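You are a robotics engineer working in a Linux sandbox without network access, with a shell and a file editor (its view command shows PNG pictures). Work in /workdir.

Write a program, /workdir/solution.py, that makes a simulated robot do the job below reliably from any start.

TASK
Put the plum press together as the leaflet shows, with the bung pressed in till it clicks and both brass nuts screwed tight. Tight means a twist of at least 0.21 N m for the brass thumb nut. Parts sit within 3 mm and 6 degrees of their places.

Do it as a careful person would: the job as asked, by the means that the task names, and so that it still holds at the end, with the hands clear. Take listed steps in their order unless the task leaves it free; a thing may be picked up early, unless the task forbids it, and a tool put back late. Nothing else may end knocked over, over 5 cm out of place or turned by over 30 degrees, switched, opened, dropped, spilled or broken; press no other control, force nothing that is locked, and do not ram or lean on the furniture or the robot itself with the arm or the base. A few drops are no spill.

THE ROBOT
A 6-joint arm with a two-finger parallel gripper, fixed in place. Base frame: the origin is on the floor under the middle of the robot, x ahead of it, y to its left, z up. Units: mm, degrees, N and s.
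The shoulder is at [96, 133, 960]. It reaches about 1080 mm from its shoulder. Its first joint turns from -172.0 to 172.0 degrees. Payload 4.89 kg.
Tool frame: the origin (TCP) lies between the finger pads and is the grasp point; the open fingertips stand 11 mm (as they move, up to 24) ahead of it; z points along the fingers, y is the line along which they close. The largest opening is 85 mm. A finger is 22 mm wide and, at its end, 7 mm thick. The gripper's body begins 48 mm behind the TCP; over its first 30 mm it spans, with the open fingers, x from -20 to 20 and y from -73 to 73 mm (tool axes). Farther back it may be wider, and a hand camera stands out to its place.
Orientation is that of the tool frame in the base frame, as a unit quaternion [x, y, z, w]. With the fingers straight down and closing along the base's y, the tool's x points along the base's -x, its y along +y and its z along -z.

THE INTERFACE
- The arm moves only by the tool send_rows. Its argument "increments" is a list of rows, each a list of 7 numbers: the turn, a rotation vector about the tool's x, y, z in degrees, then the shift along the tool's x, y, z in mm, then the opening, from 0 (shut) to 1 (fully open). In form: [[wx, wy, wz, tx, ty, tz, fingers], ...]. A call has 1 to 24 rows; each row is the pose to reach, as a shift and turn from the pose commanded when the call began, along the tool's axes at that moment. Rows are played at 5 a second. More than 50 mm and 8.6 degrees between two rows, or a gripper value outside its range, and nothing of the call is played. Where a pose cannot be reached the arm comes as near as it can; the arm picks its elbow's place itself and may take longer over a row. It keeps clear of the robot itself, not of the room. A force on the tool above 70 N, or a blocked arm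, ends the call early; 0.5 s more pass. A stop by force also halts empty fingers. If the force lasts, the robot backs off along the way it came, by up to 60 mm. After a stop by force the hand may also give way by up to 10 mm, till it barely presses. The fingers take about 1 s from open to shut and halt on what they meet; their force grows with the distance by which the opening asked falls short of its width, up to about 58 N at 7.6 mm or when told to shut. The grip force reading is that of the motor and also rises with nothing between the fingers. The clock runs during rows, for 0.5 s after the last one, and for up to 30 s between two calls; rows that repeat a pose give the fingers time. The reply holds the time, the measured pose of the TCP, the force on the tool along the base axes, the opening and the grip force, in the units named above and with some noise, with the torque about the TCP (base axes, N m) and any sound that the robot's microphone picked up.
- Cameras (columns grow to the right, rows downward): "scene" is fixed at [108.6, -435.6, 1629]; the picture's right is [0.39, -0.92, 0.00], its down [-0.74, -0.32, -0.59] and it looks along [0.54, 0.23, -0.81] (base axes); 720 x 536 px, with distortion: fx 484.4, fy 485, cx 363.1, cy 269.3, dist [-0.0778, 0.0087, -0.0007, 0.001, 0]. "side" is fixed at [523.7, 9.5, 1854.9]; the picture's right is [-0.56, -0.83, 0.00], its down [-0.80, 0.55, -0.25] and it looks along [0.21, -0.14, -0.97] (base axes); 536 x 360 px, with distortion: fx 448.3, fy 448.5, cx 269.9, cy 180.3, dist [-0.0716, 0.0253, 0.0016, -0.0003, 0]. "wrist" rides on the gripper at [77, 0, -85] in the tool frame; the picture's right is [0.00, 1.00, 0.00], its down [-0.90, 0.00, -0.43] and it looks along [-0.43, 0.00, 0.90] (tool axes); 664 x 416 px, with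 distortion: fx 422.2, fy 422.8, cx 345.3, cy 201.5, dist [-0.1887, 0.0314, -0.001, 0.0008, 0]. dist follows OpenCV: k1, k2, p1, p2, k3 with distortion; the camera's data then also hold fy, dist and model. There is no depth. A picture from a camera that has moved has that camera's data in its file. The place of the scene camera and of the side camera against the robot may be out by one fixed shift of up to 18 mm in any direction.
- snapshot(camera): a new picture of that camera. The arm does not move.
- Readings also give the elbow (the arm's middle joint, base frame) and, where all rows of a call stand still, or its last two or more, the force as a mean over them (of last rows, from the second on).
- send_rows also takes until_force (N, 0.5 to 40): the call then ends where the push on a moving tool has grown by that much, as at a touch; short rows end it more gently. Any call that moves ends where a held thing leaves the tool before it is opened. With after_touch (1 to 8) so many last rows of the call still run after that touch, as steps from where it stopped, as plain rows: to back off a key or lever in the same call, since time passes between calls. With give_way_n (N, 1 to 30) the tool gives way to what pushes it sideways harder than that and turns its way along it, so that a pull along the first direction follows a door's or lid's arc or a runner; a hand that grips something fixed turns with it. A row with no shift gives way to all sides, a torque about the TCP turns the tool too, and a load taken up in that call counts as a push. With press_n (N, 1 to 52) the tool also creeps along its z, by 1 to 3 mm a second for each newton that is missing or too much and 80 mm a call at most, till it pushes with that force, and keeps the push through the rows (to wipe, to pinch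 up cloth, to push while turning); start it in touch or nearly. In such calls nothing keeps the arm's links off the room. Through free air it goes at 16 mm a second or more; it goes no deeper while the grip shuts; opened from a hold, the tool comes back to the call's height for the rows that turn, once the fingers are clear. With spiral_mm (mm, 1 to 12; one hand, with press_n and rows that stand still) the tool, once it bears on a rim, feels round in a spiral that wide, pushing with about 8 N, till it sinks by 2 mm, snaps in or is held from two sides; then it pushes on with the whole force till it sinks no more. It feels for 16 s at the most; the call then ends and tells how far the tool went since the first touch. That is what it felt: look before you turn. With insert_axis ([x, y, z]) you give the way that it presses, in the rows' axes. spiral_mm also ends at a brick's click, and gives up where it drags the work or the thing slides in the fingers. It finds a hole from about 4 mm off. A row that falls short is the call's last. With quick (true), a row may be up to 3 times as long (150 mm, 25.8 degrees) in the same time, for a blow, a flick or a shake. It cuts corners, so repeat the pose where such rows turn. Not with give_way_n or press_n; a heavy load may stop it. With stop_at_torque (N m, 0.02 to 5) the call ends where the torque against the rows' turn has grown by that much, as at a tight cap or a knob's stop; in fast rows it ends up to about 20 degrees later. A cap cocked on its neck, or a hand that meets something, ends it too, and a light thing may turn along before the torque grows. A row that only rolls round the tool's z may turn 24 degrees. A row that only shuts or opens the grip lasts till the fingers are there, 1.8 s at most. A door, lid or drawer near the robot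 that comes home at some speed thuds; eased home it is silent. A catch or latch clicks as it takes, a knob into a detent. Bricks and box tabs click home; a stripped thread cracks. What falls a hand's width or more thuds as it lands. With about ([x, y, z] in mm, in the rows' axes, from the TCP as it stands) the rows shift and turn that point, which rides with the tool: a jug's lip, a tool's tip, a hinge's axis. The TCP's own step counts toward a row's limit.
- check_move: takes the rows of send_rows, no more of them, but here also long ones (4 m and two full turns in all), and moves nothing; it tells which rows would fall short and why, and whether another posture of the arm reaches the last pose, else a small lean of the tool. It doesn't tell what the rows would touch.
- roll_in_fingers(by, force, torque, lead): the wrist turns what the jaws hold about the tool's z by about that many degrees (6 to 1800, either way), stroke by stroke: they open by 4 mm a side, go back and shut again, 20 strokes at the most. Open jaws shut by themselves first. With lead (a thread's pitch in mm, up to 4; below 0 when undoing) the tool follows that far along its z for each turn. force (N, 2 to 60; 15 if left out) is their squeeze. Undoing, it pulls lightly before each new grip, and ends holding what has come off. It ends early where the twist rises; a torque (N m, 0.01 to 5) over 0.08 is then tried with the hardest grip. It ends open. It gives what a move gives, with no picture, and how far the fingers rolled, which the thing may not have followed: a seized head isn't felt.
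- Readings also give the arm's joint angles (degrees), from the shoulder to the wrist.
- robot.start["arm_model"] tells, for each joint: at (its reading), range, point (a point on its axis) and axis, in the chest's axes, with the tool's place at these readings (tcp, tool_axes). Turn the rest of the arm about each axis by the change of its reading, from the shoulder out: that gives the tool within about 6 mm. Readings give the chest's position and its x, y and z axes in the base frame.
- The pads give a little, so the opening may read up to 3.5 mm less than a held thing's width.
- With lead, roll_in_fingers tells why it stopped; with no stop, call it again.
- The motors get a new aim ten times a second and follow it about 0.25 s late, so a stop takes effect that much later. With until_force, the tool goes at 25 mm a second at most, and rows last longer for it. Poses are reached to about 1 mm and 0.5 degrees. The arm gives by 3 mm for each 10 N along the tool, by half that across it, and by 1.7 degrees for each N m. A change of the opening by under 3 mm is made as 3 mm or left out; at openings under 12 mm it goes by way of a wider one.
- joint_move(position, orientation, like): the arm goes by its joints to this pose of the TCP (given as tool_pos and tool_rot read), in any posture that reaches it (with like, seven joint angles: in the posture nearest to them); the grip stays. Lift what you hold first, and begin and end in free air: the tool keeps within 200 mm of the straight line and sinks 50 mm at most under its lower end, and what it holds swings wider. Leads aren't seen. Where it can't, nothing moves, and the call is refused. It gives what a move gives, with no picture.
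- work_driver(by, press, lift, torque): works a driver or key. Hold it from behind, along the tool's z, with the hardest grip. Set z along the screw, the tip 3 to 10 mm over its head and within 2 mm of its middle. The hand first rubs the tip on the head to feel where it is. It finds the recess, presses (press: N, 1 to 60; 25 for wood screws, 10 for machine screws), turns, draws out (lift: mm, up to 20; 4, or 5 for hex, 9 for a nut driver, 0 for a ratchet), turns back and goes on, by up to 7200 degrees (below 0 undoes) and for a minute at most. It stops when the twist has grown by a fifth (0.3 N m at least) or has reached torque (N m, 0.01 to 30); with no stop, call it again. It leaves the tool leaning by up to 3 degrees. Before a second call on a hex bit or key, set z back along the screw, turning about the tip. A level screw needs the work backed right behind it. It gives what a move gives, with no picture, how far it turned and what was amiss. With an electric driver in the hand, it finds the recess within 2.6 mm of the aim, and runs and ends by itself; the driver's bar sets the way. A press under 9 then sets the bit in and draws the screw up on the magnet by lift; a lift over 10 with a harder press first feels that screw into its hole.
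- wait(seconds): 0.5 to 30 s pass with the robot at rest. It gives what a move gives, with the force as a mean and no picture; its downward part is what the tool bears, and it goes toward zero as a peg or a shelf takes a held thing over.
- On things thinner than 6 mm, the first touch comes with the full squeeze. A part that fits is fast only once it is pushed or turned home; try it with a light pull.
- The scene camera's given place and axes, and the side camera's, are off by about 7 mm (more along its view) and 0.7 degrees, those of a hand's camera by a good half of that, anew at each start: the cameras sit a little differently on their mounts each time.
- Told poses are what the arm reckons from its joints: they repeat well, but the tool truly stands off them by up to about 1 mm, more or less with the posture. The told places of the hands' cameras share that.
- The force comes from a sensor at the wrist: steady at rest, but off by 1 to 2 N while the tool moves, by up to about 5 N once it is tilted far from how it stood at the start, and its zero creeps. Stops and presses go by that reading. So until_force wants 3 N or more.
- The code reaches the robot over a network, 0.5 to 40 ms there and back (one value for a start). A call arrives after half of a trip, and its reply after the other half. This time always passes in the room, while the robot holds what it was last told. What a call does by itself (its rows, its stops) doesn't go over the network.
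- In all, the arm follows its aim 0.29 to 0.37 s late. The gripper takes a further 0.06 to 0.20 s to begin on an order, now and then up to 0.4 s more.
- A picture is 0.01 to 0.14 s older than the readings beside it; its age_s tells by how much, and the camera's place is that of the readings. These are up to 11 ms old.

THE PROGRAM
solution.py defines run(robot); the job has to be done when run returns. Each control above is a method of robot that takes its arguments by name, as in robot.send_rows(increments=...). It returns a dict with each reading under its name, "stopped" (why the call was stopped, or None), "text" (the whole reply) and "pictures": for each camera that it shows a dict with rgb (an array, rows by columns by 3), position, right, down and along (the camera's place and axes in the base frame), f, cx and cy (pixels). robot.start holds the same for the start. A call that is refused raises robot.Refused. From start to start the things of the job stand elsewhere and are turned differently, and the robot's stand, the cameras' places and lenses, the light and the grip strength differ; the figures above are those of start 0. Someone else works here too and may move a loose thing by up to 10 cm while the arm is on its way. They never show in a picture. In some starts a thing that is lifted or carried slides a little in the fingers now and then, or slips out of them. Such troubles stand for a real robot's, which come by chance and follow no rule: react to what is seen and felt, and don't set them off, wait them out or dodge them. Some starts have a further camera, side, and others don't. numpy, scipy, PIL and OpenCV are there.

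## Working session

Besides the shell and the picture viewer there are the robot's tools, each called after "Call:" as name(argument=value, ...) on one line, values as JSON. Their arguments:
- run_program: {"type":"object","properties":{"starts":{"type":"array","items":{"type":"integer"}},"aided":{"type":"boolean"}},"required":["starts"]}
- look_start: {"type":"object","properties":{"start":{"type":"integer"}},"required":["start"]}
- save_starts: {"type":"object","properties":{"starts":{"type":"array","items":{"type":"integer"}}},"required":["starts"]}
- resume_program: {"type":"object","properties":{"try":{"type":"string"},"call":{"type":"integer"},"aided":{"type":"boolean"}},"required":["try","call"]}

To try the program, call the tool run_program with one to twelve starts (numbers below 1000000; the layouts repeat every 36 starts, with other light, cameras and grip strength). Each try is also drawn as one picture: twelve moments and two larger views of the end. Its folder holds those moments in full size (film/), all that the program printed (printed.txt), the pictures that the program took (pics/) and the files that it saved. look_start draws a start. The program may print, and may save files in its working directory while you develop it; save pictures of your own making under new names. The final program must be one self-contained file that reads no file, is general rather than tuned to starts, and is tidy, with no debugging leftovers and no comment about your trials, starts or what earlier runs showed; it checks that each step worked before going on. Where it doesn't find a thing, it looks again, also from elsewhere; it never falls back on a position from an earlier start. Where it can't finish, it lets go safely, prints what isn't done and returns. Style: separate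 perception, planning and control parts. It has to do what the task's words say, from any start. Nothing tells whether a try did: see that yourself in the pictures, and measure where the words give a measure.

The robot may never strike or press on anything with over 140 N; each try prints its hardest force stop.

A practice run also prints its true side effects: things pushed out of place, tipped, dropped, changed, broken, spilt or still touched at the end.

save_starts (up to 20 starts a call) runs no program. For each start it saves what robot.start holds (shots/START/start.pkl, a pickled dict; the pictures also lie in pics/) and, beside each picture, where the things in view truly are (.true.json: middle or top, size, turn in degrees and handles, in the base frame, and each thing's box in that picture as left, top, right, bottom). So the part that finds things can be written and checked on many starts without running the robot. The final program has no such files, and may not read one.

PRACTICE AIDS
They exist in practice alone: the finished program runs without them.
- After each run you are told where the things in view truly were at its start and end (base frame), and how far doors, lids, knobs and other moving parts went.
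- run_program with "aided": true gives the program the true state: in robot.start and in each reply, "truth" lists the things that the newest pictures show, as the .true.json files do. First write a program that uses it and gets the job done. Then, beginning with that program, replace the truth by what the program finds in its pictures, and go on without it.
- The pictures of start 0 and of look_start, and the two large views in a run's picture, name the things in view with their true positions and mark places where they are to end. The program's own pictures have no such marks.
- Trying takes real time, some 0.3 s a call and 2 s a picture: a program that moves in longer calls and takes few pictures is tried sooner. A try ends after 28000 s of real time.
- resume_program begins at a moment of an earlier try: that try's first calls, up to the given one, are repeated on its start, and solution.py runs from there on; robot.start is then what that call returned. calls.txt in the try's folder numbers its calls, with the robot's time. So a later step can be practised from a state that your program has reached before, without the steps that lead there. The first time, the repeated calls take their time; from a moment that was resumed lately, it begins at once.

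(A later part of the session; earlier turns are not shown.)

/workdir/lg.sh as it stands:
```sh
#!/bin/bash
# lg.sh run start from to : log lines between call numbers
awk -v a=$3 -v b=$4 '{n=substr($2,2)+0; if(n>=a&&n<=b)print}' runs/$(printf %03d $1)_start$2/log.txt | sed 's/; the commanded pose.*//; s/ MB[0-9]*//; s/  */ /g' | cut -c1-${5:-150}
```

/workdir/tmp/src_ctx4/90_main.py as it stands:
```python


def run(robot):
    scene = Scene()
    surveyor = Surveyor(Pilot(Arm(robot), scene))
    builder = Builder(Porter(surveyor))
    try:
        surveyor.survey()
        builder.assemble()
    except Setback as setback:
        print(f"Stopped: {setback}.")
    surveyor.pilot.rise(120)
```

```bash
cd /workdir; cat src/60_grasps.py src/70_arm.py
```

```text
# ======================================================================
# Planning: how to take a part, and where to set it down to take it anew
# ======================================================================

HOVER = 40.0
REGRASP_COST = 2.5


@dataclass
class Grasps:
    """Tool poses in a part's frame, with the widths held and a cost for weakness."""
    tools: np.ndarray
    widths: np.ndarray
    costs: np.ndarray

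    def __add__(self, other):
        return Grasps(*(np.concatenate([getattr(self, name), getattr(other, name)]) for name in vars(self)))

    def at(self, poses):
        return Grasps(np.concatenate([T @ self.tools for T in poses]),
                      np.tile(self.widths, len(poses)), np.tile(self.costs, len(poses)))


def pinches(centre, half_x, half_z, width, cost=0.0, angles=range(0, 360, 12)):
    """Grasps that close along y on a flat or a line of the part, coming from all round. Angle 0 is from above."""
    spread = np.linspace(-1, 1, 7)
    patch = np.array([(u * half_x, 0, v * half_z) for u in spread for v in spread])
    tools, holds = [], []
    for angle in angles:
        hand = turn(EY, angle + 180)
        x, _, z = apply(inverse(hand), patch).T
        for aside, beyond in product((0, -5.5, 5.5), (4.5, 2, 0, -2, -4.5, -7, -10)):
            hold = np.mean(np.clip(np.minimum(12 - np.abs(x - aside), z.max() + beyond - z) / 4, 0, 1))
            tool = pose(centre) @ hand @ shift(aside, 0, z.max() + beyond - finger_reach(width))
            tools += [tool, tool @ turn(UP, 180)]
            holds += [hold - 0.01 * abs(aside)] * 2
    holds = np.array(holds) / max(holds)
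    firm = holds > 0.15
    return Grasps(np.array(tools)[firm], np.full(firm.sum(), width), cost + 4 * (1 - holds[firm]) ** 2)


def corner_pinches(corner, width, cost):
    """Slanting grasps with the pads' corners at this point, for a part that lies with its -x side on the ground."""
    tools = np.array([pose(corner) @ turn(EY, angle + 180) @ shift(-11, 0, -finger_reach(width)) @ S
                      for angle in (42, 48, 54, 60, 66) for S in spins(180)])
    return Grasps(tools, np.full(len(tools), width), np.full(len(tools), cost))


def spins(step, span=360):
    return [turn(UP, angle) for angle in range(0, span, step)]


STAVE_FLIP = shift(z=STAVE_LENGTH) @ turn(EX, 180)


@lru_cache(maxsize=None)
def grasps_of(kind):
    downward = range(-108, 109, 12)
    if kind is Stave:
        across = (-105, -90, -75, 75, 90, 105)
        faces = pinches((0, 0, 76), 10, 7, 8.1, 0.0, range(-96, 97, 6)) + pinches((0, 0, 50), 10, 7, 8.1, 1.0, across)
        edges = (pinches((0, 0, 76), 3, 7, 22.0, 1.0, downward) + pinches((0, 0, 50), 3, 7, 22.0, 1.0, across)
                 + corner_pinches((-3, 0, 76), 22.0, 2.0).at(spins(180)))
        return (faces + edges.at([turn(UP, 90)])).at([np.eye(4), STAVE_FLIP])
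    if kind is Bung:
        ends = pinches((0, 4.9, 0), 3, 3, 29.8, 1.0, range(0, 360, 30)).at([turn(EX, 90)])
        sides = pinches((0, 0, 12.5), 0, 6, 15.8, angles=range(-140, 141, 10))
        sides.costs += 2.5 * unit(apply_each(sides.tools, CAMERA_MOUNT[:3, 3]))[:, 2] ** 8
        return sides.at(spins(30, 180)) + ends
    if kind is Hoop:
        return pinches((0, 50.4, 12), 8, 4, 17.2, angles=range(-48, 49, 6)).at(spins(15))
    if kind is Piston:
        return (pinches((0, 0, 70), 0, 9, 22.0, angles=downward).at(spins(15, 180))
                + pinches((0, 0, 50), 0, 9, 22.0, 1.0, range(-72, 73, 12)).at(spins(30, 180)))
    if kind is Yoke:
        tip = pinches((0, 0, 71.5), 3, 4.5, 7.8, angles=downward)
        lower = pinches((0, 0, 18), 0, 4, 22.8, 2.0, downward) + pinches((0, 0, 42), 0, 9, 11.4, 1.5, downward)
        return (tip + lower).at([turn(UP, 90)]) + tip
    if kind is Handle:
        hub = pinches((0, 0, 2), 0, 4.5, 23.9, angles=range(-48, 49, 12))
        crown = pinches((0, 0, 6.3), 0, 1.5, 23.9, 5.0, [0]).at([turn(UP, 90)])
        grip = pinches((48, 0, 0), 12, 0, 15.2, 1.5, (-20, 0, 20)).at(spins(180))
        faces = pinches((0, 0, 7), 4, 3, 15.6, 1.5, range(-36, 37, 12))
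        return ((hub + crown).at([np.eye(4), turn(EX, 180)]) + faces.at([turn(EX, 90), turn(EX, -90)])
                + grip.at([turn(EX, roll) for roll in range(0, 360, 15)]))
    return pinches((0, 0, 2.5), 2.5, 4.5, 28.3, angles=range(0, 360, 15)).at(spins(30, 180))


def likenesses(kind):
    """Turns that bring a part onto itself."""
    flips = [np.eye(4)] + {Stave: [STAVE_FLIP], Handle: [turn(EX, 180)]}.get(kind, [])
    return [S @ F for S in spins(kind.period or (6 if kind is Hoop else 15)) for F in flips]


def free_spots(scene, room, thing, R):
    """On each board the best point for the part, turned by R: with room round it, near to it and in easy reach."""
    shape, chosen = thing.kind.shape, []
    footprint = thinned((apply(R, shape.sketch) - apply(R, shape.middle))[:, :2], 9.0)
    in_the_way = room.coarse.data[room.coarse.data[:, 2] > TABLE + BOARD_TOP + 2]
    if shape.radius < 30:
        in_the_way = np.concatenate([in_the_way, [T[:3, 3] for T in scene.sockets(Stave) + scene.sockets(Bung)]])
    obstacles = cKDTree(thinned(in_the_way[:, :2], 4.0))
    for board in scene.all(Rack, Tray):
        half = board.kind.shape.triangles.max(axis=(0, 1))[:2] - np.abs(footprint @ board.pose[:2, :2]).max(axis=0) - 14
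        spots = apply(board.pose, [(x, y, BOARD_TOP) for x, y in product(*(np.arange(-h, h + 1, 12) for h in half))])
        free = obstacles.query(spots[:, None, :2] + footprint, distance_upper_bound=40)[0].min(axis=1)
        merit = (np.minimum(free, 40) - 0.04 * np.linalg.norm(spots - thing.middle, axis=1)
                 - 0.3 * np.maximum(np.linalg.norm(spots - SHOULDER, axis=1) - 830, 0))
        if free.max() > 9:
            chosen.append(spots[np.argmax(np.where(free > 9, merit, -np.inf))])
    return chosen


def standing_on(shape, spot, R):
    """The pose in which the shape, turned by R, stands with its middle over the spot."""
    T = moved(R, spot - apply(R, shape.middle))
    return raised(T, spot[2] - apply(T, shape.feet)[:, 2].min())


def rests_of(scene, room, thing):
    """Places for setting a part down: pairs of the pose in which it is let go and the one that it then takes."""
    kind, level = thing.kind, (np.eye(4),) * 2
    ways = {Bung: [(turn(EY, 94.5) @ S,) * 2 for S in spins(90)],
            Stave: [(turn(EX, 90) @ S,) * 2 for S in spins(90)],
            Yoke: [],
            Nut: [level, (turn(EY, 180),) * 2] + [(turn(EY, 90) @ S,) * 2 for S in spins(60)],
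            Handle: [(turn(EX, roll),) * 2 for roll in range(0, 360, 90)]
            + [(turn(EX, roll + lean), turn(EX, roll)) for roll in (0, 180) for lean in (-44, 44)]}
    empty = [T for T in scene.sockets(kind) if kind is not Bung and room.coarse.query(apply(T, kind.shape.middle))[0] > 12]
    return ([(T @ L,) * 2 for T in empty for L in likenesses(kind)]
            + [tuple(standing_on(kind.shape, spot, S @ R) for R in way) for S in spins(30)
               for way in ways.get(kind, [level]) for spot in free_spots(scene, room, thing, S @ way[1])])


@dataclass
class Access:
    """How the open hand comes to a grasp or leaves it: its opening, and the direction away."""
    cost: float
    opening: float = 0.0
    away: np.ndarray = None


def access(room, part, T, width):
    """The best way of the hand to the tool pose T round a part (its points in the tool frame)."""
    lift = (0, 10, 22, HOVER)
    if not all(room.leeway(raised(T, height), width) > 0.6 for height in lift):
        return Access(np.inf)
    best = Access(np.inf)
    for play, away in product((5.0, 2.5), (-T[:3, 2], UP)):
        opening, least = width + 2 * play, 4.0
        for distance in lift:
            own = box_distance(part - distance * away @ T[:3, :3], gripper_boxes(opening))
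            least = min(least, room.leeway(moved(T, distance * away), opening), own + 2.5 if own > 0.4 else 0)
            if least < 0.6:
                break
        cost = 1.5 * (1 - least / 4) ** 2 + (0.5 if play < 5 else 0)
        if least >= 0.6 and cost < best.cost and reachable(moved(T, HOVER * away)):
            best = Access(cost, opening, away)
        if best.cost < 0.5:
            break
    return best


@dataclass
class Move:
    """Take a part by this grasp, and bring it to the target: one of the seats, or a rest on the way there."""
    grasp: np.ndarray
    width: float
    taking: Access
    target: np.ndarray
    leaving: Access
    outcome: np.ndarray
    final: bool


def rough_costs(scene, T, grasps):
    """For each grasp of a part in this pose, the cost of the hand's pose, with no regard to obstacles."""
    tools = T @ grasps.tools
    lowest = (tools[:, 2, 3] + tools[:, 2, 2] * finger_reach(grasps.widths)
              - 11 * np.abs(tools[:, 2, 0]) - (grasps.widths / 2 + 9.7) * np.abs(tools[:, 2, 1]))
    possible = (lowest > scene.level(disc(T[:3, 3], 30, 30)).min() + 0.5) & (tools[:, 2, 2] < -0.3)
    costs = np.full(len(tools), np.inf, np.float32)
    costs[possible] = np.maximum(effort(tools[possible]), effort(raised(tools[possible], HOVER)))
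    return costs


def cheapest_chain(costs, weakness, rest_count):
    """The (grasp, station) pairs of the cheapest way from station 0 to a seat, by two rests at most.

    The stations are the part's pose, the rests as let go, the rests as they then lie, and the seats.
    """
    taking, (letting_go, lying, seating) = costs[:, 0], np.split(costs[:, 1:], [rest_count, 2 * rest_count], axis=1)
    to_seat = seating.min(axis=1) + 1.5 * weakness
    ahead, levels = to_seat, []
    for _ in range(2 if rest_count else 0):
        from_rest = lying + (weakness + ahead)[:, None]
        by_rest = letting_go + from_rest.min(axis=0) + REGRASP_COST
        levels.append((by_rest, from_rest))
        ahead = np.minimum(to_seat, by_rest.min(axis=1))
    grasp = int(np.argmin(taking + weakness + ahead))
    if not np.isfinite(taking[grasp] + ahead[grasp]):
        return None
    chain = [(grasp, 0)]
    for by_rest, from_rest in reversed(levels):
        rest = int(np.argmin(by_rest[grasp]))
        if to_seat[grasp] <= by_rest[grasp, rest]:
            break
        chain += [(grasp, 1 + rest), (int(np.argmin(from_rest[:, rest])), 1 + rest_count + rest)]
        grasp = chain[-1][0]
    return chain + [(grasp, 1 + 2 * rest_count + int(np.argmin(seating[grasp])))]


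def plan_move(scene, thing, shunned=(), held=None, regrasp=False):
    """The first move of the best way to bring the thing to an open place, or None.

    shunned are tool poses that have failed. held is the grasp and the width of a part that is in the hand already;
    with regrasp it must be set down first. Near rests are preferred, and far places, so that the ring of staves
    is closed from behind and little is carried over it.
    """
    kind, room = thing.kind, Room(other for other in scene.things if other is not thing)
    rests = rests_of(scene, room, thing)
    seats = [T @ L for T in scene.open_places(kind) for L in likenesses(kind)]
    stations = [thing.pose] + [rest[0] for rest in rests] + [rest[1] for rest in rests] + seats
    grasps, first_seat = grasps_of(kind), 1 + 2 * len(rests)
    if held:
        grasps = grasps + Grasps(held[0][None], np.array([held[1]]), np.zeros(1))
    costs = np.column_stack([rough_costs(scene, T, grasps) for T in stations])
    distances = np.linalg.norm((apply_each(np.array(stations), kind.shape.middle) - thing.middle)[:, :2], axis=1)
    costs[:, 1:1 + len(rests)] += 0.008 * distances[1:1 + len(rests)]
    costs[:, first_seat:] += 0.015 * (distances[first_seat:].max() - distances[first_seat:])
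    for T in shunned:
        apart = np.abs(thing.pose @ grasps.tools - T)
        costs[:, 0] += 2 * np.exp(-np.linalg.norm(apart[:, :3, 3], axis=1) / 8 - apart[:, :3, :3].max(axis=(1, 2)) / 0.4)
    checked = {}
    if held:
        costs[:-1, 0], costs[-1, 0] = np.inf, 0
        costs[-1, first_seat:] += np.inf if regrasp else 0
        checked[len(costs) - 1, 0] = Access(0.0)
    while chain := cheapest_chain(costs, grasps.costs, len(rests)):
        for grasp, station in chain:
            if (grasp, station) not in checked:
                tool, width = grasps.tools[grasp], grasps.widths[grasp]
                checked[grasp, station] = access(room, apply(inverse(tool), kind.shape.cloud), stations[station] @ tool, width)
                costs[grasp, station] += checked[grasp, station].cost
                break
        else:
            (grasp, station), final = chain[1], len(chain) == 2
            return Move(grasps.tools[grasp], grasps.widths[grasp], checked[chain[0]], stations[station],
                        checked[chain[1]], stations[station if final else station + len(rests)], final)
    return None


@dataclass
class Stroke:
    """How the hand turns a nut: round this point of its axis, in this attitude, by span degrees at a time."""
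    home: np.ndarray
    attitude: np.ndarray
    span: float
    fast_step: float

    def tool(self, height, angle):
        """The tool's pose for the nut this high over its home, at this clockwise angle from the stroke's middle."""
        return raised(pose(self.home), height - 2.5) @ turn(UP, -angle) @ self.attitude @ shift(z=-finger_reach(28))

    def angle_of(self, T):
        return wrap(bearing(self.attitude[:3, 1]) - bearing(T[:3, 1]))

    def turned(self, T, angle):
        return pose(self.home) @ turn(UP, -angle) @ pose(-self.home) @ T


def plan_stroke(home):
    """The hand points straight down if it reaches so far; else it leans back, and turns in shorter strokes."""
    for roll, lean, span, fast_step in ((-7.5, 0, 285, 22), (0, 7, 130, 8), (0, 13, 90, 8)):
        attitude = pose(rotation=(rolled(home, -UP, roll) @ turn(EY, -lean))[:3, :3])
        stroke = Stroke(home, attitude, span, fast_step)
        if all(reachable(stroke.tool(NUT_PROUD + 25, side * span / 2)) for side in (-1, 1)):
            return stroke
    raise Setback("a nut is out of reach")
# ======================================================================
# Control: the arm, its fingers and its camera
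# ======================================================================

MAX_ROWS = 24
GIVE = np.array([0.19, 0.19, 0.38])


class Arm:
    """Moves the tool to poses in the base frame, and keeps track of the pose last commanded."""

    def __init__(self, robot):
        self.robot, self.reply = robot, robot.start
        self.aim, self.landings = self.pose, 1
        self.opening = min(self.width, MAX_OPENING)
        self.mount = CAMERA_MOUNT

    @property
    def pose(self):
        return pose(self.reply["tool_pos"], Rotation.from_quat(self.reply["tool_rot"]).as_matrix())

    @property
    def width(self):
        return float(self.reply["gripper_width"])

    @property
    def force(self):
        return np.array(self.reply["force"], float)

    @property
    def twist(self):
        """The torque against a clockwise turn, seen from above."""
        return float(self.reply["torque"][2])

    def heard(self, *sounds):
        lines = [line for line in self.reply["text"].lower().splitlines() if line.startswith("heard")]
        return any(sound in line for line in lines for sound in sounds)

    def play(self, poses, **options):
        """One call of rows. Returns whether it ran to its end."""
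        steps = [untwist(inverse(self.aim) @ T) for T in poses]
        rows = [[*map(float, step[3:]), *map(float, step[:3]), self.opening / MAX_OPENING] for step in steps]
        try:
            self.reply = self.robot.send_rows(increments=rows, **options)
        except self.robot.Refused as refusal:
            raise Setback(f"a move was refused: {refusal}") from refusal
        start, self.aim = self.aim, poses[-1]
        if "on the row's line" in self.reply["text"]:
            way = (self.aim - start)[:3, 3]
            self.aim = between(start, self.aim, (self.pose - start)[:3, 3] @ way / max(way @ way, 1e-9))
        elif self.reply["stopped"] or "now the measured one" in self.reply["text"]:
            self.aim, self.landings = self.pose, 1
        elif "press_n" in options:
            self.aim, self.landings = self.pose @ pose(-GIVE * (self.force @ self.pose[:3, :3])), 0
        return not self.reply["stopped"]

    def play_all(self, poses, **options):
        return all(self.play(poses[first:first + MAX_ROWS], **options) for first in range(0, len(poses), MAX_ROWS))

    def note_landing(self):
        """In free air the tool lands round the commanded pose, so the landings tell where that is."""
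        distance, angle = gap(self.aim, self.pose)
        self.landings = 1 if distance > 2.5 or angle > 1.5 else min(self.landings + 1, 10)
        self.aim = between(self.aim, self.pose, 1.0 / self.landings)

    def move(self, *waypoints, step=45.0):
        """Through free air, by way of these poses, with a halt at each."""
        for route in (waypoints, waypoints[-1:], waypoints[-1:]):
            poses = [T for A, B in zip((self.aim, *route), route) for T in leg(A, B, step) + [B]][:-1]
            if not self.play_all(poses):
                raise Setback(f"the arm was stopped: {self.reply['stopped']}")
            self.note_landing()
            distance, angle = gap(self.aim, waypoints[-1])
            if distance < 1.2 and angle < 1.0:
                return
        raise Setback("the arm fell short of its goal")

    def feel(self, goal, force, step=4.0):
        """Straight toward the goal till the tool meets this force. Returns whether it met it."""
        return not self.play(leg(self.aim, goal, max(step, gap(self.aim, goal)[0] / (MAX_ROWS - 0.1))), until_force=force)

    def press(self, force, rows=5, **options):
        """Push straight down with this force."""
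        self.play([self.aim] * rows, press_n=force, insert_axis=[*map(float, -self.aim[2, :3])], **options)

    def ease(self):
        """Stop pushing, and stay."""
        if gap(self.aim, self.pose)[0] > 1.5:
            self.play(leg(self.aim, self.pose, 4.0))

    def grip(self, opening):
        self.opening = float(np.clip(opening, 0, MAX_OPENING))
        self.play([self.aim])

    def rest(self):
        self.reply = self.robot.wait(seconds=0.5)

    def look(self):
        view = View(self.robot.snapshot(camera="wrist")["pictures"]["wrist"])
        view.ride(pose(self.reply["tool_pos"], (view.told @ inverse(CAMERA_MOUNT))[:3, :3]), self.mount, self.width)
        return view


@dataclass
class Hold:
    """A part between the fingers, and its pose in the tool frame."""
    thing: Thing
    pose: np.ndarray
    width: float
    setbacks: int = 0


class Pilot:
    """Takes the hand, with what it holds, round the things on the table."""

    def __init__(self, arm, scene):
        self.arm, self.scene, self.hold = arm, scene, None

    def room(self):
        return Room(thing for thing in self.scene.things if not self.hold or thing is not self.hold.thing)

    def travel(self, goal, opening=None):
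        """Go to the goal; an empty hand takes this opening where there is room for it."""
        arm, room = self.arm, self.room()
        load = apply(self.hold.pose, self.hold.thing.kind.shape.sketch) if self.hold else None
        if not self.hold and opening is not None and abs(opening - arm.opening) > 1:
            for rise in range(0, 200, 25):
                over = within_reach(raised(arm.aim, rise))
                if room.clearance(over, max(opening, arm.width)) > 10:
                    break
            if rise:
                arm.move(over)
            arm.grip(opening)
        way = room.route(arm.aim, goal, arm.width, load)
        if way is None:
            raise Setback("there is no clear way")
        arm.move(*way)

    def rise(self, height):
        if height > 1:
            self.arm.move(within_reach(raised(self.arm.aim, height)), step=20)

    def has_lost(self):
        return self.hold is not None and self.arm.width < self.hold.width - 4

    def check_hold(self):
        if self.has_lost():
            raise Setback(f"the {self.hold.thing.kind.name} has slipped out")

    def note_loss(self):
        """If the part has slipped out, it is taken to lie under the hand. Returns whether it has."""
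        lost = self.has_lost()
        if lost:
            thing, T = self.hold.thing, self.arm.pose @ self.hold.pose
            under = apply(T, thing.kind.shape.middle)[:2]
            thing.pose, self.hold = standing_on(thing.kind.shape, np.append(under, self.scene.ground(under)), T), None
        return lost

    def look_from(self, poses):
        views = []
        for T in poses:
            try:
                self.travel(T, MAX_OPENING)
                views.append(self.arm.look())
                if self.hold:
                    views[-1].hide(self.hold.thing.kind.shape.at(views[-1].tool @ self.hold.pose))
            except Setback as setback:
                print(f"A view is left out: {setback}.")
        return views

    def look_round(self, marks, distance, count, but=None, seen_from=()):
        return self.look_from(viewpoints(self.scene, marks, distance, count, self.arm.aim, but, seen_from))
```

```bash
cd /workdir; cat src/75_survey.py src/80_work.py
```

```text
# ======================================================================
# Control: looking for things
# ======================================================================


def ring_of_marks(centre, radius):
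    return np.column_stack([circle(radius, 12) + centre[:2], np.full(12, TABLE + 20)])


def overview(target):
    """A tool pose high over the table, with the target in view."""
    return within_reach(looking_at([*target[:2], TABLE + 40], bearing(target[:2] - SHOULDER[:2]), 68, 600))


class Surveyor:
    """Finds the things and enters them in the scene."""

    def __init__(self, pilot):
        self.pilot, self.arm, self.scene = pilot, pilot.arm, pilot.scene

    def survey(self):
        views = self.calibrate(self.find_pan())
        for kind in (Rack, Tray):
            self.find_board(kind, views)
        self.find_leaflet(views)
        missing, wide = [], {}
        for board in self.scene.all(Rack, Tray):
            wide[board] = self.pilot.look_round(ring_of_marks(board.middle, 150), 470, 4)
            missing += self.enter_load(board, views + wide[board])
        for board, seen in wide.items():
            missing += [kind for kind in LOOSE_PARTS[board.kind] if not self.seek(kind, seen, board.middle, 270)]
        for kind in missing:
            self.find_anywhere(kind)

    def find_pan(self):
        """Finds the pan roughly, starting where the fixed cameras suggest. Returns the view that showed it."""
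        pictures = self.arm.robot.start["pictures"]
        hints = [found.pose[:3, 3] for name in pictures if name != "wrist" for found in
                 self.scene.candidates(Pan, [View(pictures[name])], disc(SHOULDER, 1000, 14), 14, keep=4)[:1]]
        for target in hints + [SHOULDER + 650 * heading(yaw) for yaw in (0, -35, 35, -70, 70)]:
            for view in self.pilot.look_from([overview(target)]):
                for found in self.scene.candidates(Pan, [view], disc(target, 350, 6), 6)[:1]:
                    if found.score > Pan.score:
                        self.scene.add(Pan, found.pose)
                        return view
        raise Setback("the pan is not to be seen")

    def calibrate(self, first):
        """Views the pan from all round, to learn its pose and how the camera sits on the hand."""
        pan, views = self.scene.pan, [first]
        target, ahead = apply(pan.pose, (0, 0, 40)), bearing(pan.middle - SHOULDER)
        for sights in (((-75, 62, 320), (0, 42, 340), (75, 62, 320), (0, 85, 300)), ((-40, 75, 300), (40, 50, 340))):
            views += self.pilot.look_from([within_reach(looking_at(target, ahead + yaw, pitch, distance))
                                           for yaw, pitch, distance in sights])
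            found, mount = calibrate(PAN, pan.pose, views, CAMERA_MOUNT, (14, 12, 10, 8, 6, 4, 3, 2, 1.5, 1.5))
            if found.score > Pan.score and len(views) > 3:
                pan.pose, self.arm.mount = found.pose, mount
                return views
        raise Setback("the pan's pictures do not agree")

    def find_board(self, kind, views):
        for yaw in (90, -90, 0, 180, None):
            found = self.scene.loaded_board(kind, views)
            if found.score > kind.score:
                self.scene.add(kind, found.pose)
                return
            if yaw is not None:
                ahead = bearing(self.scene.pan.middle - SHOULDER)
                views += self.pilot.look_from([overview(self.scene.pan.middle + 250 * heading(ahead + yaw))])
        raise Setback(f"the {kind.name} is not to be seen")

    def find_leaflet(self, views):
        """The leaflet stands beyond the kit, and is in the hand's way there."""
        pan, (rack, tray) = self.scene.pan, self.scene.all(Rack, Tray)
        beyond = unit(np.cross(UP, rack.middle - tray.middle))
        beyond *= np.sign(beyond @ (pan.middle - SHOULDER))
        for yaw in (0, 35, -35):
            target = pan.pose[:3, 3] + 200 * heading(bearing(beyond) + yaw) + 100 * UP
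            views += self.pilot.look_from([within_reach(looking_at(target, bearing(beyond) + yaw / 2, 50, 640))])
            spots = disc(pan.middle + 250 * beyond, 300, 13)
            for found in self.scene.candidates(Leaflet, views, spots[self.scene.ground(spots) == TABLE], 13)[:1]:
                if found.score > Leaflet.score:
                    self.scene.add(Leaflet, raised(found.pose, TABLE - found.pose[2, 3]))
                    return

    def enter_load(self, board, views):
        """Enters what stands in its place on the board. Returns the kinds that do not."""
        load = BOARD_LOADS[board.kind]
        shape = join([board.kind.shape] + [kind.shape.at(T) for kind, T in load])
        board.pose = fit(shape, board.pose, views, (5, 5, 0, 0, 0, 3), reaches=(6, 4, 2, 1.5), spacing=5).pose
        parts = [self.scene.add(kind, board.pose @ T) for kind, T in load]
        for part in parts:
            found = self.scene.check(part, views, (1.5, 1.5, 0.3, 1, 1, 2))
            part.pose = found.pose
            if found.score < part.kind.score:
                self.scene.things.remove(part)
        return [part.kind for part in parts if part not in self.scene.things]

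    def seek(self, kind, views, centre, radius, fallen=False):
        """Searches the views for a part, and has a close look at the likeliest places."""
        scene, step, tried = self.scene, 5 if kind.shape.radius < 30 else 7, []
        guesses = scene.hollows(kind, centre, radius) if fallen else scene.sockets(kind)
        for found in scene.candidates(kind, views, disc(centre, radius, step), step, guesses, 24, fallen):
            place = apply(found.pose, kind.shape.middle)
            if found.score < 0.4 * kind.score or len(tried) == 3:
                break
            if all(np.linalg.norm(place - other) > 25 for other in tried) and not scene.is_taken(kind, found.pose):
                tried.append(place)
                if thing := self.confirm(kind, found.pose, kind.score, fallen):
                    return thing
        return None

    def confirm(self, kind, guess, score, fallen):
        """Enters the part if close views show it near the guess."""
        scene, thing = self.scene, self.scene.add(kind, guess)
        views = self.look_at(thing)
        scene.things.remove(thing)
        guesses = [guess] + scene.hollows(kind, guess[:3, 3], 30) * fallen
        for found in scene.candidates(kind, views, disc(thing.middle, 13, 3.2), 3.2, guesses, 16, fallen):
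            if found.score > score and not scene.is_taken(kind, found.pose):
                return scene.add(kind, found.pose)
        return None

    def find_anywhere(self, kind, last_seen=None):
        """Looks for a part round its last place, and then round the pan and the boards."""
        areas = [(thing.middle, 280) for thing in self.scene.all(Pan, Rack, Tray)]
        areas = ([] if last_seen is None else [(last_seen, 230)]) + areas
        eyes = [[] for _ in areas]
        for (centre, radius), seen_from in 3 * list(zip(areas, eyes)):
            views = self.pilot.look_round(ring_of_marks(centre, 0.6 * radius), 220 + radius, 4, seen_from=seen_from)
            seen_from += [view.eye for view in views]
            for board in self.scene.all(Rack, Tray):
                self.scene.follow_board(board, views)
            if thing := self.seek(kind, views, centre, radius, fallen=True):
                return thing
        raise DeadEnd(f"a {kind.name} is not to be seen")

    def find_again(self, thing):
        """Enters a part anew that was set down, or is not where it was thought to be."""
        if thing in self.scene.things:
            self.scene.things.remove(thing)
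        kind = thing.kind
        return self.confirm(kind, thing.pose, 1.25 * kind.score, True) or self.find_anywhere(kind, thing.middle)

    def review_press(self):
        """Looks whether the parts that nothing holds down are still in their places, and enters those that are not."""
        views = self.find_pan_again()
        for kind, holder in ((Handle, None), (Yoke, Nut), (Hoop, None), (Stave, Hoop)):
            if not any(thing.fitted for thing in self.scene.all(holder)):
                for thing in self.scene.all(kind):
                    if thing.fitted and not self.shows(thing, views) and not self.shows(thing, self.look_at(thing)):
                        found = self.find_again(thing)
                        if agree(kind, found.pose, thing.pose):
                            found.pose, found.fitted = thing.pose, True

    def follow_pan(self, view):
        """Makes sure from a view that the pan stands where it did, and finds it anew if not."""
        scene, pan = self.scene, self.scene.pan
        found = scene.check_pan([view], pan.pose)
        distance, angle = gap(found.pose, pan.pose)
        if found.score > Pan.score and distance < 2 and angle < 1.5:
            scene.move_pan(between(pan.pose, found.pose, 0.5))
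        elif found.count > 100:
            self.find_pan_again()

    def find_pan_again(self):
        """Enters the pan anew. Returns the views that showed it."""
        scene, pan = self.scene, self.scene.pan
        views = self.pilot.look_round(ring_of_marks(pan.middle, 110), 420, 3, pan)
        found = scene.check_pan(views, pan.pose)
        if views and found.score < 1.4 * Pan.score:
            starts = search(scene.assembly(), disc(pan.middle, 130, 6), rotations(Pan, Pan.rests, 8), views,
                            lambda xy: np.full(np.shape(xy)[:-1], pan.pose[2, 3]), 4, 8)
            found = max([found] + [scene.check_pan(views, T, (12, 9, 6, 4, 2.5, 1.5)) for T in starts],
                        key=lambda found: found.merit)
        if found.score < Pan.score:
            raise Setback("the pan is not to be seen")
        scene.move_pan(found.pose)
        return views

    def look_at(self, thing):
        return self.pilot.look_round(thing.marks, 170 + 1.6 * thing.kind.shape.radius, 3, thing)

    def measure_height(self, nut):
        """Enters how far down its post a nut has come."""
        home = np.append(nut.middle[:2], self.scene.pan.pose[2, 3] + NUT_HOME)
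        if views := self.look_at(nut):
            trials = (fit(NUT, raised(pose(home), height), views, (1, 1, 2, 0, 0, 0)) for height in steps(-3, 9, 3))
            nut.pose = max(trials, key=lambda found: found.merit).pose

    def shows(self, thing, views):
        """Whether the views show the part in the pose entered for it."""
        found = self.scene.check(thing, views, (1, 1, 1, 1.5, 1.5, 1.5))
        return found.count > 60 and found.score > thing.kind.score and agree(thing.kind, found.pose, thing.pose)

    def is_seated(self, thing):
        return self.shows(thing, [self.arm.look()]) or self.shows(thing, self.look_at(thing))
# ======================================================================
# Control: taking parts up and setting them down
# ======================================================================

TOUCH, SNAG, PUSH = 6.0, 10.0, 14.0


class Porter:
    """Takes a part, carries it and lowers it to its target, checking by sight and touch as it goes."""

    def __init__(self, surveyor):
        self.surveyor, self.pilot, self.arm, self.scene = surveyor, surveyor.pilot, surveyor.arm, surveyor.scene

    def take(self, thing, move, just_seen):
        arm, away = self.arm, HOVER * move.taking.away
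        self.pilot.travel(moved(thing.pose @ move.grasp, away), move.taking.opening)
        found = self.scene.check(thing, [arm.look()])
        if found.count > 40:
            shifted = np.linalg.norm(apply(found.pose, thing.kind.shape.middle) - thing.middle)
            if found.score > thing.kind.score and shifted < 3:
                thing.pose = between(thing.pose, found.pose, 0.6)
            elif not just_seen:
                raise Setback(f"the {thing.kind.name} is not where it was")
        goal = thing.pose @ move.grasp
        arm.move(moved(goal, away))
        if not arm.feel(goal, TOUCH) or gap(arm.pose, goal)[0] < 1.5:
            off = untwist(inverse(arm.pose) @ goal)
            arm.grip(0)
            if -3.5 < arm.width - move.width < 2:
                self.pilot.hold = Hold(thing, shift(off[0], 0, off[2]) @ inverse(move.grasp), arm.width)
                return self.lift(goal, move)
            arm.grip(move.taking.opening)
        arm.move(moved(goal, away))
        raise Setback(f"the fingers missed the {thing.kind.name}")

    def lift(self, goal, move):
        """Lifts the part just grasped, and lets go of it again if it is caught."""
        arm, hold = self.arm, self.pilot.hold
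        if arm.feel(raised(goal, HOVER), SNAG, 5.0):
            self.pilot.check_hold()
            arm.move(goal, step=12)
            self.pilot.hold = None
            arm.grip(move.taking.opening)
            arm.move(moved(goal, HOVER * move.taking.away))
            raise Setback(f"the {hold.thing.kind.name} is caught")

    def study(self, move):
        """Looks how the part sits in the fingers and where the pan stands. Returns the tool's pose at the target."""
        self.pilot.check_hold()
        hold, pan, view = self.pilot.hold, self.scene.pan, self.arm.look()
        kind, before = hold.thing.kind, pan.pose
        found = held_pose(kind, hold.pose, self.arm.width, view, self.scene.cover(view.tool[:3, 3], 0, hold.thing))
        if found.score > 0.6 * kind.score:
            hold.pose = found.pose
        hold.thing.pose = view.tool @ hold.pose
        if move.final:
            self.surveyor.follow_pan(view)
            move.target = pan.pose @ inverse(before) @ move.target
        distance, angle = gap(inverse(hold.pose), move.grasp)
        if distance > 3 or angle > 5 or gap(pan.pose, before)[0] > 5:
            raise Setback(f"the {kind.name} has slid in the fingers, or the pan has moved")
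        return move.target @ inverse(hold.pose)

    def height_over(self, target):
        """How far the held part's middle is above where it is to be."""
        hold = self.pilot.hold
        return float(apply(self.arm.pose @ hold.pose - target, hold.thing.kind.shape.middle)[2])

    def bring(self, move):
        """Carries the part over its target and lowers it till it bears there."""
        arm, hold = self.arm, self.pilot.hold
        kind = hold.thing.kind
        high = max(HOVER, self.pilot.room().rise_over(apply(move.target, kind.shape.sketch)) + 15)
        socketed = any(np.linalg.norm(apply(move.target - T, kind.shape.middle)) < 2 for T in self.scene.sockets(kind))
        low = 8 + (kind.depth if socketed or move.final else 0)
        goal = move.target @ inverse(hold.pose)
        self.pilot.travel(within_reach(raised(goal, high)))
        goal = self.study(move)
        try:
            for spiral in (0, 3, 5):
                arm.move(raised(goal, self.height_over(move.target)))
                if arm.feel(raised(goal, low), TOUCH, 5.0):
                    break
                goal = self.study(move)
                arm.move(raised(goal, low))
                arm.feel(raised(goal, -3), TOUCH)
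                if self.work_in(move.target, spiral):
                    return
                arm.move(raised(arm.aim, max(low - self.height_over(move.target), 5)), step=12)
            raise Setback(f"the {kind.name} does not go down to its place")
        except Setback:
            self.pilot.rise(raised(goal, high)[2, 3] - arm.aim[2, 3])
            raise

    def work_in(self, target, spiral):
        """Feels round for the way in if the part bears on a rim, and pushes if it is caught. Returns whether it is down."""
        arm, kind = self.arm, self.pilot.hold.thing.kind

        def is_caught():
            return kind.proud < self.height_over(target) < kind.depth - 3

        if spiral and self.height_over(target) > max(kind.proud, kind.depth - 3):
            arm.press(10, rows=3, spiral_mm=spiral)
        if is_caught():
            arm.feel(raised(arm.aim, -self.height_over(target) - 6), PUSH)
        if is_caught():
            arm.press(10, rows=3, spiral_mm=2)
        self.pilot.check_hold()
        return self.height_over(target) < kind.proud

    def let_go(self, move):
        arm, hold = self.arm, self.pilot.hold
        arm.ease()
        hold.thing.pose, self.pilot.hold = move.target if move.final else move.outcome, None
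        arm.grip(move.leaving.opening)
        arm.move(moved(arm.aim, HOVER * move.leaving.away), step=12)

    def put_aside(self):
        """Sets the held part down as it is: on a free spot, or else right below."""
        arm, hold = self.arm, self.pilot.hold
        spots = free_spots(self.scene, self.pilot.room(), hold.thing, arm.pose @ hold.pose)
        for spot in sorted(spots, key=lambda spot: np.linalg.norm(spot - arm.pose[:3, 3])):
            with suppress(Setback):
                target = standing_on(hold.thing.kind.shape, spot, arm.pose @ hold.pose)
                self.pilot.travel(raised(target @ inverse(hold.pose), HOVER))
                break
        arm.feel(raised(arm.aim, TABLE - arm.aim[2, 3]), TOUCH)
        arm.ease()
        hold.thing.pose, self.pilot.hold = arm.pose @ hold.pose, None
        arm.grip(hold.width + 10)
        self.pilot.rise(HOVER)
```

```bash
cd /workdir; cat src/85_steps.py src/90_main.py; cat rv.py; cat tmp/t3.py
```

```text
# ======================================================================
# Control: the steps of the leaflet
# ======================================================================

STEPS = (Bung, Stave, Hoop, Piston, Yoke, Nut, Handle)
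ATTEMPTS = 14
NUT_GRIP, NUT_CLEAR, NUT_TWIST, NUT_TURNS = 24.0, 38.0, 0.45, 11


class Builder:
    """Puts the press together."""

    def __init__(self, porter):
        self.porter, self.surveyor, self.pilot = porter, porter.surveyor, porter.pilot
        self.arm, self.scene = porter.arm, porter.scene

    def undone(self):
        return [kind for kind in STEPS if not self.scene.all(Pan) or self.scene.open_places(kind)]

    def assemble(self):
        for _ in range(2 * sum(map(len, PLACES.values()))):
            self.install(self.undone()[0])
            if not self.undone():
                self.surveyor.review_press()
            if not self.undone():
                return
        raise DeadEnd("parts keep coming out of their places")

    def install(self, kind):
        """Brings a part of the kind to an open place, unless a fall undoes an earlier step."""
        shunned, thing, seen, fallen = [], None, None, False
        for _ in range(ATTEMPTS):
            try:
                if thing and not self.pilot.hold:
                    thing = seen = self.surveyor.find_again(thing)
                if fallen:
                    fallen = False
                    self.surveyor.review_press()
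                    if self.undone()[0] is not kind:
                        return
                if not (seen and self.is_in_place(seen)):
                    thing, move = self.next_move(kind, shunned)
                    if not self.carry_out(thing, move, shunned, thing is seen):
                        continue
                break
            except Setback as setback:
                print(f"Setback: {setback}.")
                fallen = self.pilot.note_loss() or fallen
                seen = None
        else:
            raise DeadEnd(f"the {kind.name} could not be put in its place")
        thing.fitted = True
        if kind is Nut:
            self.screw_down(thing)

    def is_in_place(self, thing):
        """Whether a part has come to lie in an open place."""
        kind = thing.kind
        return any(agree(kind, thing.pose, T @ L) for T in self.scene.open_places(kind) for L in likenesses(kind))

    def next_move(self, kind, shunned):
        """The part to move and its move: the held one, else one that has fallen, else the farthest."""
        if hold := self.pilot.hold:
            hold.setbacks += 1
            held = (inverse(hold.pose), hold.width)
            if hold.setbacks < 5 and (move := plan_move(self.scene, hold.thing, (), held, hold.setbacks > 2)):
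                return hold.thing, move
            self.porter.put_aside()
            raise Setback(f"the {kind.name} has to be taken anew")
        loose = sorted((thing for thing in self.scene.all(kind) if not thing.fitted),
                       key=lambda thing: (10 < tilt_of(thing.pose) < 170, np.linalg.norm(thing.middle - SHOULDER)))
        for thing in reversed(loose):
            if move := plan_move(self.scene, thing, shunned):
                return thing, move
        return loose[-1], None

    def carry_out(self, thing, move, shunned, just_seen):
        """Makes the move. Returns whether the part is then seen in its place."""
        if move is None:
            raise Setback(f"there is no way to move the {thing.kind.name}")
        if not self.pilot.hold:
            shunned.append(thing.pose @ move.grasp)
            self.porter.take(thing, move, just_seen)
        self.porter.bring(move)
        if thing.kind is Bung and move.final:
            self.press_bung(move)
        self.porter.let_go(move)
        return move.final and self.surveyor.is_seated(thing)

    def press_bung(self, move):
        """Presses the held bung harder and harder till it clicks."""
        for force in (10, 20, 26, 32, 38, 45, 52):
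            self.arm.press(force)
            if self.arm.heard("snap", "click"):
                return
            if force == 20 and self.porter.height_over(move.target) > BUNG_PROUD - 1.5:
                break
        self.pilot.rise(HOVER)
        raise Setback("the bung did not click")

    def screw_down(self, nut):
        """Screws the nut tight, and sees that it has come down on the yoke."""
        for _ in range(3):
            home = np.append(nut.middle[:2], self.scene.pan.pose[2, 3] + NUT_HOME)
            try:
                self.turn_home(nut, plan_stroke(home))
            except Setback as setback:
                print(f"Setback: {setback}.")
                self.arm.grip(NUT_CLEAR)
                self.pilot.rise(HOVER)
            else:
                nut.pose = pose(home, nut.pose[:3, :3])
                self.pilot.rise(HOVER)
                if self.surveyor.is_seated(nut):
                    return
            self.surveyor.find_pan_again()
            self.surveyor.measure_height(nut)
        nut.fitted = False
        raise DeadEnd("a nut could not be screwed tight")

    def turn_home(self, nut, stroke):
        """Turns the nut stroke by stroke, following its thread, till it is tight."""
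        arm, start = self.arm, -stroke.span / 2

        def tool(angle):
            return stroke.tool(max(height - NUT_PITCH * (angle - start) / 360, -0.5), angle)

        height = nut.middle[2] - stroke.home[2]
        self.pilot.travel(within_reach(raised(tool(start), HOVER)), NUT_CLEAR)
        arm.move(raised(tool(start), 25))
        if arm.feel(tool(start), TOUCH):
            raise Setback("the fingers do not get round the nut")
        for _ in range(int(NUT_TURNS * 360 / stroke.span)):
            zero = arm.twist
            arm.grip(NUT_GRIP)
            poses = [tool(angle) for angle in steps(start, -start, 8 if height < 2.6 else stroke.fast_step)]
            tight = not arm.play_all(poses, stop_at_torque=0.15) and self.tighten(stroke, zero)
            angle = stroke.angle_of(arm.aim)
            height = max(height - NUT_PITCH * (angle - start) / 360, -0.5)
            arm.grip(NUT_CLEAR)
            if tight:
                return
            arm.play_all([stroke.tool(height, back) for back in steps(angle, start, stroke.fast_step)])
        raise Setback("the nut does not get tight")

    def tighten(self, stroke, zero):
        """Turns on in small steps with the hardest grip. Returns whether the twist rose to that of a tight nut."""
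        arm = self.arm
        arm.grip(0)
        for _ in range(14):
            arm.play([stroke.turned(arm.aim, 2)] * 2)
            if arm.twist - zero > NUT_TWIST:
                arm.rest()
                if arm.twist - zero > NUT_TWIST - 0.08:
                    return True
        return False

    def withdraw(self):
        """Leaves nothing in the hand, and takes it clear of the work."""
        self.pilot.note_loss()
        with suppress(Setback):
            if self.pilot.hold:
                self.porter.put_aside()
            self.pilot.rise(120)
def run(robot):
    surveyor = Surveyor(Pilot(Arm(robot), Scene()))
    builder = Builder(Porter(surveyor))
    try:
        surveyor.survey()
        builder.assemble()
    except (Setback, DeadEnd) as trouble:
        print(f"Stopped: {trouble}. Not done: {', '.join(kind.name for kind in builder.undone())}.")
    builder.withdraw()
"""run viewer: python rv.py RUN START calls... [-s scale] [-c w,h]"""
import sys; sys.path.insert(0,'/workdir')
from lib import *
import pickle,json,time
KINDS={k.name:k for k in (Pan,Rack,Tray,Leaflet,Bung,Stave,Hoop,Piston,Yoke,Handle,Nut)}
def desc(f): return '(%.2f n%d %s y%.0f t%.0f)'%(f.score,f.count,' '.join('%.1f'%x for x in f.pose[:3,3]),yaw_of(f.pose),tilt_of(f.pose))
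class Run:
    def __init__(s,run,start):
        s.d=f'/workdir/runs/{run:03d}_start{start}'; m=pickle.load(open(s.d+'/meta.pkl','rb')); s.meta={x['call']:x for x in m['meta']}; s.things=m['things']; s.mount=m['meta'][-1]['mount']
        import glob; fs=sorted(glob.glob(s.d+'/pics/*_wrist.png'),key=lambda f:int(f.split('/')[-1].split('_')[0]))[1:]; s.files=dict(zip(s.meta,fs[-len(s.meta):] if len(fs)>len(s.meta) else fs))
    def view(s,n):
        m=s.meta[n]; p=json.load(open(s.files[n][:-3]+'json')); p['rgb']=cv2.imread(s.files[n])[...,::-1]
        v=View(p); v.ride(m['tool'],s.mount,m['width']); v.index=n; return v
    def scene(s,n=None):
        sc=Scene(); sc.things=[Thing(KINDS[k],T,f) for k,T,f in (s.meta[n]['things'] if n else s.things)]; return sc
    def hold(s,n): return s.meta[n]['hold']
    def pic(s,n,scale=1,crop=None,only=None,at=None,ov=True):
        v=s.view(n); sc=s.scene(n); h=s.hold(n)
        if h: sc.things[h[0]].pose=v.tool@h[1]
        items=[(t.kind.shape,t.pose) for t in sc.things if not only or t.kind.name in only] if ov else []
        im=overlay(v,items,scale,cover=join([t.kind.shape.at(t.pose) for t in sc.things]) if sc.things else None)
        if crop:
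            c=v.project(at if at is not None else (sc.things[h[0]].middle if h else apply(v.tool,[0,0,60])))*scale; wh=np.array(crop)*scale
            o=np.clip(c-wh/2,0,v.size*scale-wh).astype(int); im=im[o[1]:o[1]+int(wh[1]),o[0]:o[0]+int(wh[0])].copy()
        cv2.putText(im,str(n),(5,20),0,0.6,(255,0,255),2); return im
if __name__=='__main__':
    import argparse; a=argparse.ArgumentParser(); a.add_argument('n',nargs='+',type=int); a.add_argument('-s',type=int,default=1); a.add_argument('-c'); a.add_argument('-o',default='a'); a.add_argument('-g',type=int,default=2); a.add_argument('-k'); a.add_argument('-a'); a.add_argument('-r',action='store_true'); a=a.parse_args()
    r=Run(*a.n[:2]); save(f'/workdir/tmp/{a.o}.png',grid([r.pic(n,a.s,a.c and eval(a.c),a.k,a.a and eval(a.a),not a.r) for n in a.n[2:]],a.g))
import sys; sys.path.insert(0,'/workdir')
from rv import *
r=Run(19,31); V=[r.view(n) for n in (2,4,6,8,10)]; T0=r.scene(4).pan.pose
for tilt in ((0,0,0),(1,0,0),(-1,0,0),(0,1,0),(0,-1,0)):
    t0=time.time(); f,m=calibrate(PAN,T0,V,CAMERA_MOUNT@twist(np.array([0,0,0,*tilt],float)),(14,12,10,8,6,4,3,2,1.5,1.5)); print(tilt,desc(f),untwist(inverse(CAMERA_MOUNT)@m),'%.1fs'%(time.time()-t0))
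for reaches in ((24,20,17,14,12,10,8,6,4,3,2,1.5,1.5),(14,14,14,12,12,10,10,8,8,6,6,4,3,2,1.5,1.5)):
    f,m=calibrate(PAN,T0,V,CAMERA_MOUNT,reaches); print(desc(f),untwist(inverse(CAMERA_MOUNT)@m))
```

```bash
cd /workdir; ls runs | tr '\n' ' '; du -sh runs; df -h . | tail -1; cat lib.py
```

```text
002_start1 004_start0 005_start0 006_start0 007_start0 008_start0 009_start0 010_start0 011_start0 012_start0 013_start0 014_start1 014_start10 014_start11 014_start19 014_start28 014_start8 015_start28 016_start0 016_start2 016_start3 016_start4 017_start0 017_start1 017_start3 017_start4 017_start5 017_start6 017_start7 017_start9 018_start10 018_start11 018_start19 018_start23 018_start24 018_start3 018_start7 018_start8 019_start27 019_start28 019_start29 019_start30 019_start31 019_start33 019_start34 019_start35 1.9G	runs
/dev/vda        252G  3.5G   78G   5% /
import glob as _g
for _f in sorted(_g.glob('/workdir/src/[0-8]*.py')): exec(compile(open(_f).read(),_f,'exec'))
from tools import L, save, grid, load, truth
np.set_printoptions(precision=2,suppress=True,linewidth=170)
def overlay(view,items,s=2,crop=None,cover=None,gamma=0.8):
    im=(255*(view.rgb/255.)**gamma).astype(np.uint8); allp=[]
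    for sh,T in items:
        p=visible_edges(sh,T,view,cover,spacing=2.5)[0]
        allp.append(view.project(apply(T,p)))
    allp=np.concatenate(allp) if allp else np.zeros((0,2))
    o=np.zeros(2)
    if crop:
        c=(allp.min(0)+allp.max(0))/2 if len(allp) else view.size/2
        o=np.clip(c-np.array(crop)/2,0,view.size-crop).astype(int)
        im=im[o[1]:o[1]+crop[1],o[0]:o[0]+crop[0]]
    im=cv2.resize(im,None,fx=s,fy=s,interpolation=cv2.INTER_CUBIC)
    for u in (allp-o+0.5)*s-0.5:
        x,y=int(round(u[0])),int(round(u[1]))
        if 0<=x<im.shape[1] and 0<=y<im.shape[0]: im[y:y+(2 if s>=2 else 1),x:x+(2 if s>=2 else 1)]=(0,255,255)
    return im
```

```bash
cd /workdir; ./lg.sh 19 34 60 135 170 | head -70
```

```text
 177.4 #64 cand bung v 60,62,64 (0.55 n223 377.8 -312.1 750.0 y163 t93) (0.16 n200 392.8 -317.0 746.4 y144 t33) (0.14 n240 390.4 -327.5 752.2 y-112 t114) 1.3s
 177.4 #64 PLAN bung [ 383. -313. 750.] t93 rest [ 444. -370. 765.] w16 lean 3/5 acc 0.8/0.0 4s
 186.5 #67 check bung v 67 0.49 n96 [ 0.1 -0.1 0. 0. 0. 0.1]
 191.3 #70 grip w 17.8 F [-0.1 -0.5 0.6]
 193.1 #72 PRINT Setback: the fingers missed the bung.
 202.3 #79 cand bung v 75,77,79 (0.65 n215 378.0 -312.5 750.3 y144 t94) (0.15 n196 393.5 -317.2 749.1 y-135 t21) (0.12 n225 388.7 -329.1 754.3 y91 t82) 1.8s
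 202.3 #79 PLAN bung [ 383. -314. 750.] t94 rest [ 444. -370. 765.] w16 lean 6/5 acc 0.7/0.0 4s
 211.4 #82 check bung v 82 0.63 n89 [-0.2 -0.1 0.1 -0. -0.1 0.3]
 216.2 #85 grip w 17.8 F [-0.4 0. 1.4]
 218.0 #87 PRINT Setback: the fingers missed the bung.
 228.2 #94 cand bung v 90,92,94 (0.47 n222 378.1 -312.1 750.4 y167 t94) (0.35 n241 378.2 -313.0 748.2 y-10 t80) (0.22 n219 394.6 -315.9 747.0 y172 t68) 1.9s
 228.2 #94 PLAN bung [ 383. -313. 750.] t94 rest [ 444. -370. 765.] w16 lean 6/5 acc 0.6/0.0 4s
 237.4 #97 check bung v 97 0.50 n96 [-0.3 0. 0. -0. -0. -0.1]
 242.4 #100 grip w 17.8 F [-0.2 -0.3 1. ]
 244.4 #102 PRINT Setback: the fingers missed the bung.
 253.4 #109 cand bung v 105,107,109 (0.63 n216 378.3 -312.2 750.3 y-165 t94) (0.15 n199 393.6 -316.1 750.9 y-144 t23) (0.12 n230 387.5 -327.6 750.8 y-120 t102) 2.0s
 253.4 #109 PLAN bung [ 383. -313. 750.] t94 rest [ 444. -370. 765.] w16 lean 4/5 acc 0.9/0.0 3s
 261.8 #112 check bung v 112 0.68 n89 [-0.1 0.3 0.1 0. -0. 0.1]
 266.6 #115 grip w 17.8 F [-0.2 -0.2 1.1]
 268.6 #117 PRINT Setback: the fingers missed the bung.
 278.4 #124 cand bung v 120,122,124 (0.47 n222 378.1 -312.2 750.2 y164 t94) (0.33 n241 378.1 -312.5 748.9 y4 t77) (0.18 n191 390.5 -313.2 751.4 y180 t24) 1.8s
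 278.4 #124 PLAN bung [ 383. -313. 750.] t94 rest [ 444. -370. 765.] w16 lean 14/15 acc 1.5/0.4 4s
 288.3 #127 check bung v 127 0.57 n109 [ 0.2 0.1 0.1 0. 0. -0. ]
 292.9 #130 grip w 17.8 F [-0.1 -0.4 0.6]
 294.7 #132 PRINT Setback: the fingers missed the bung.
```

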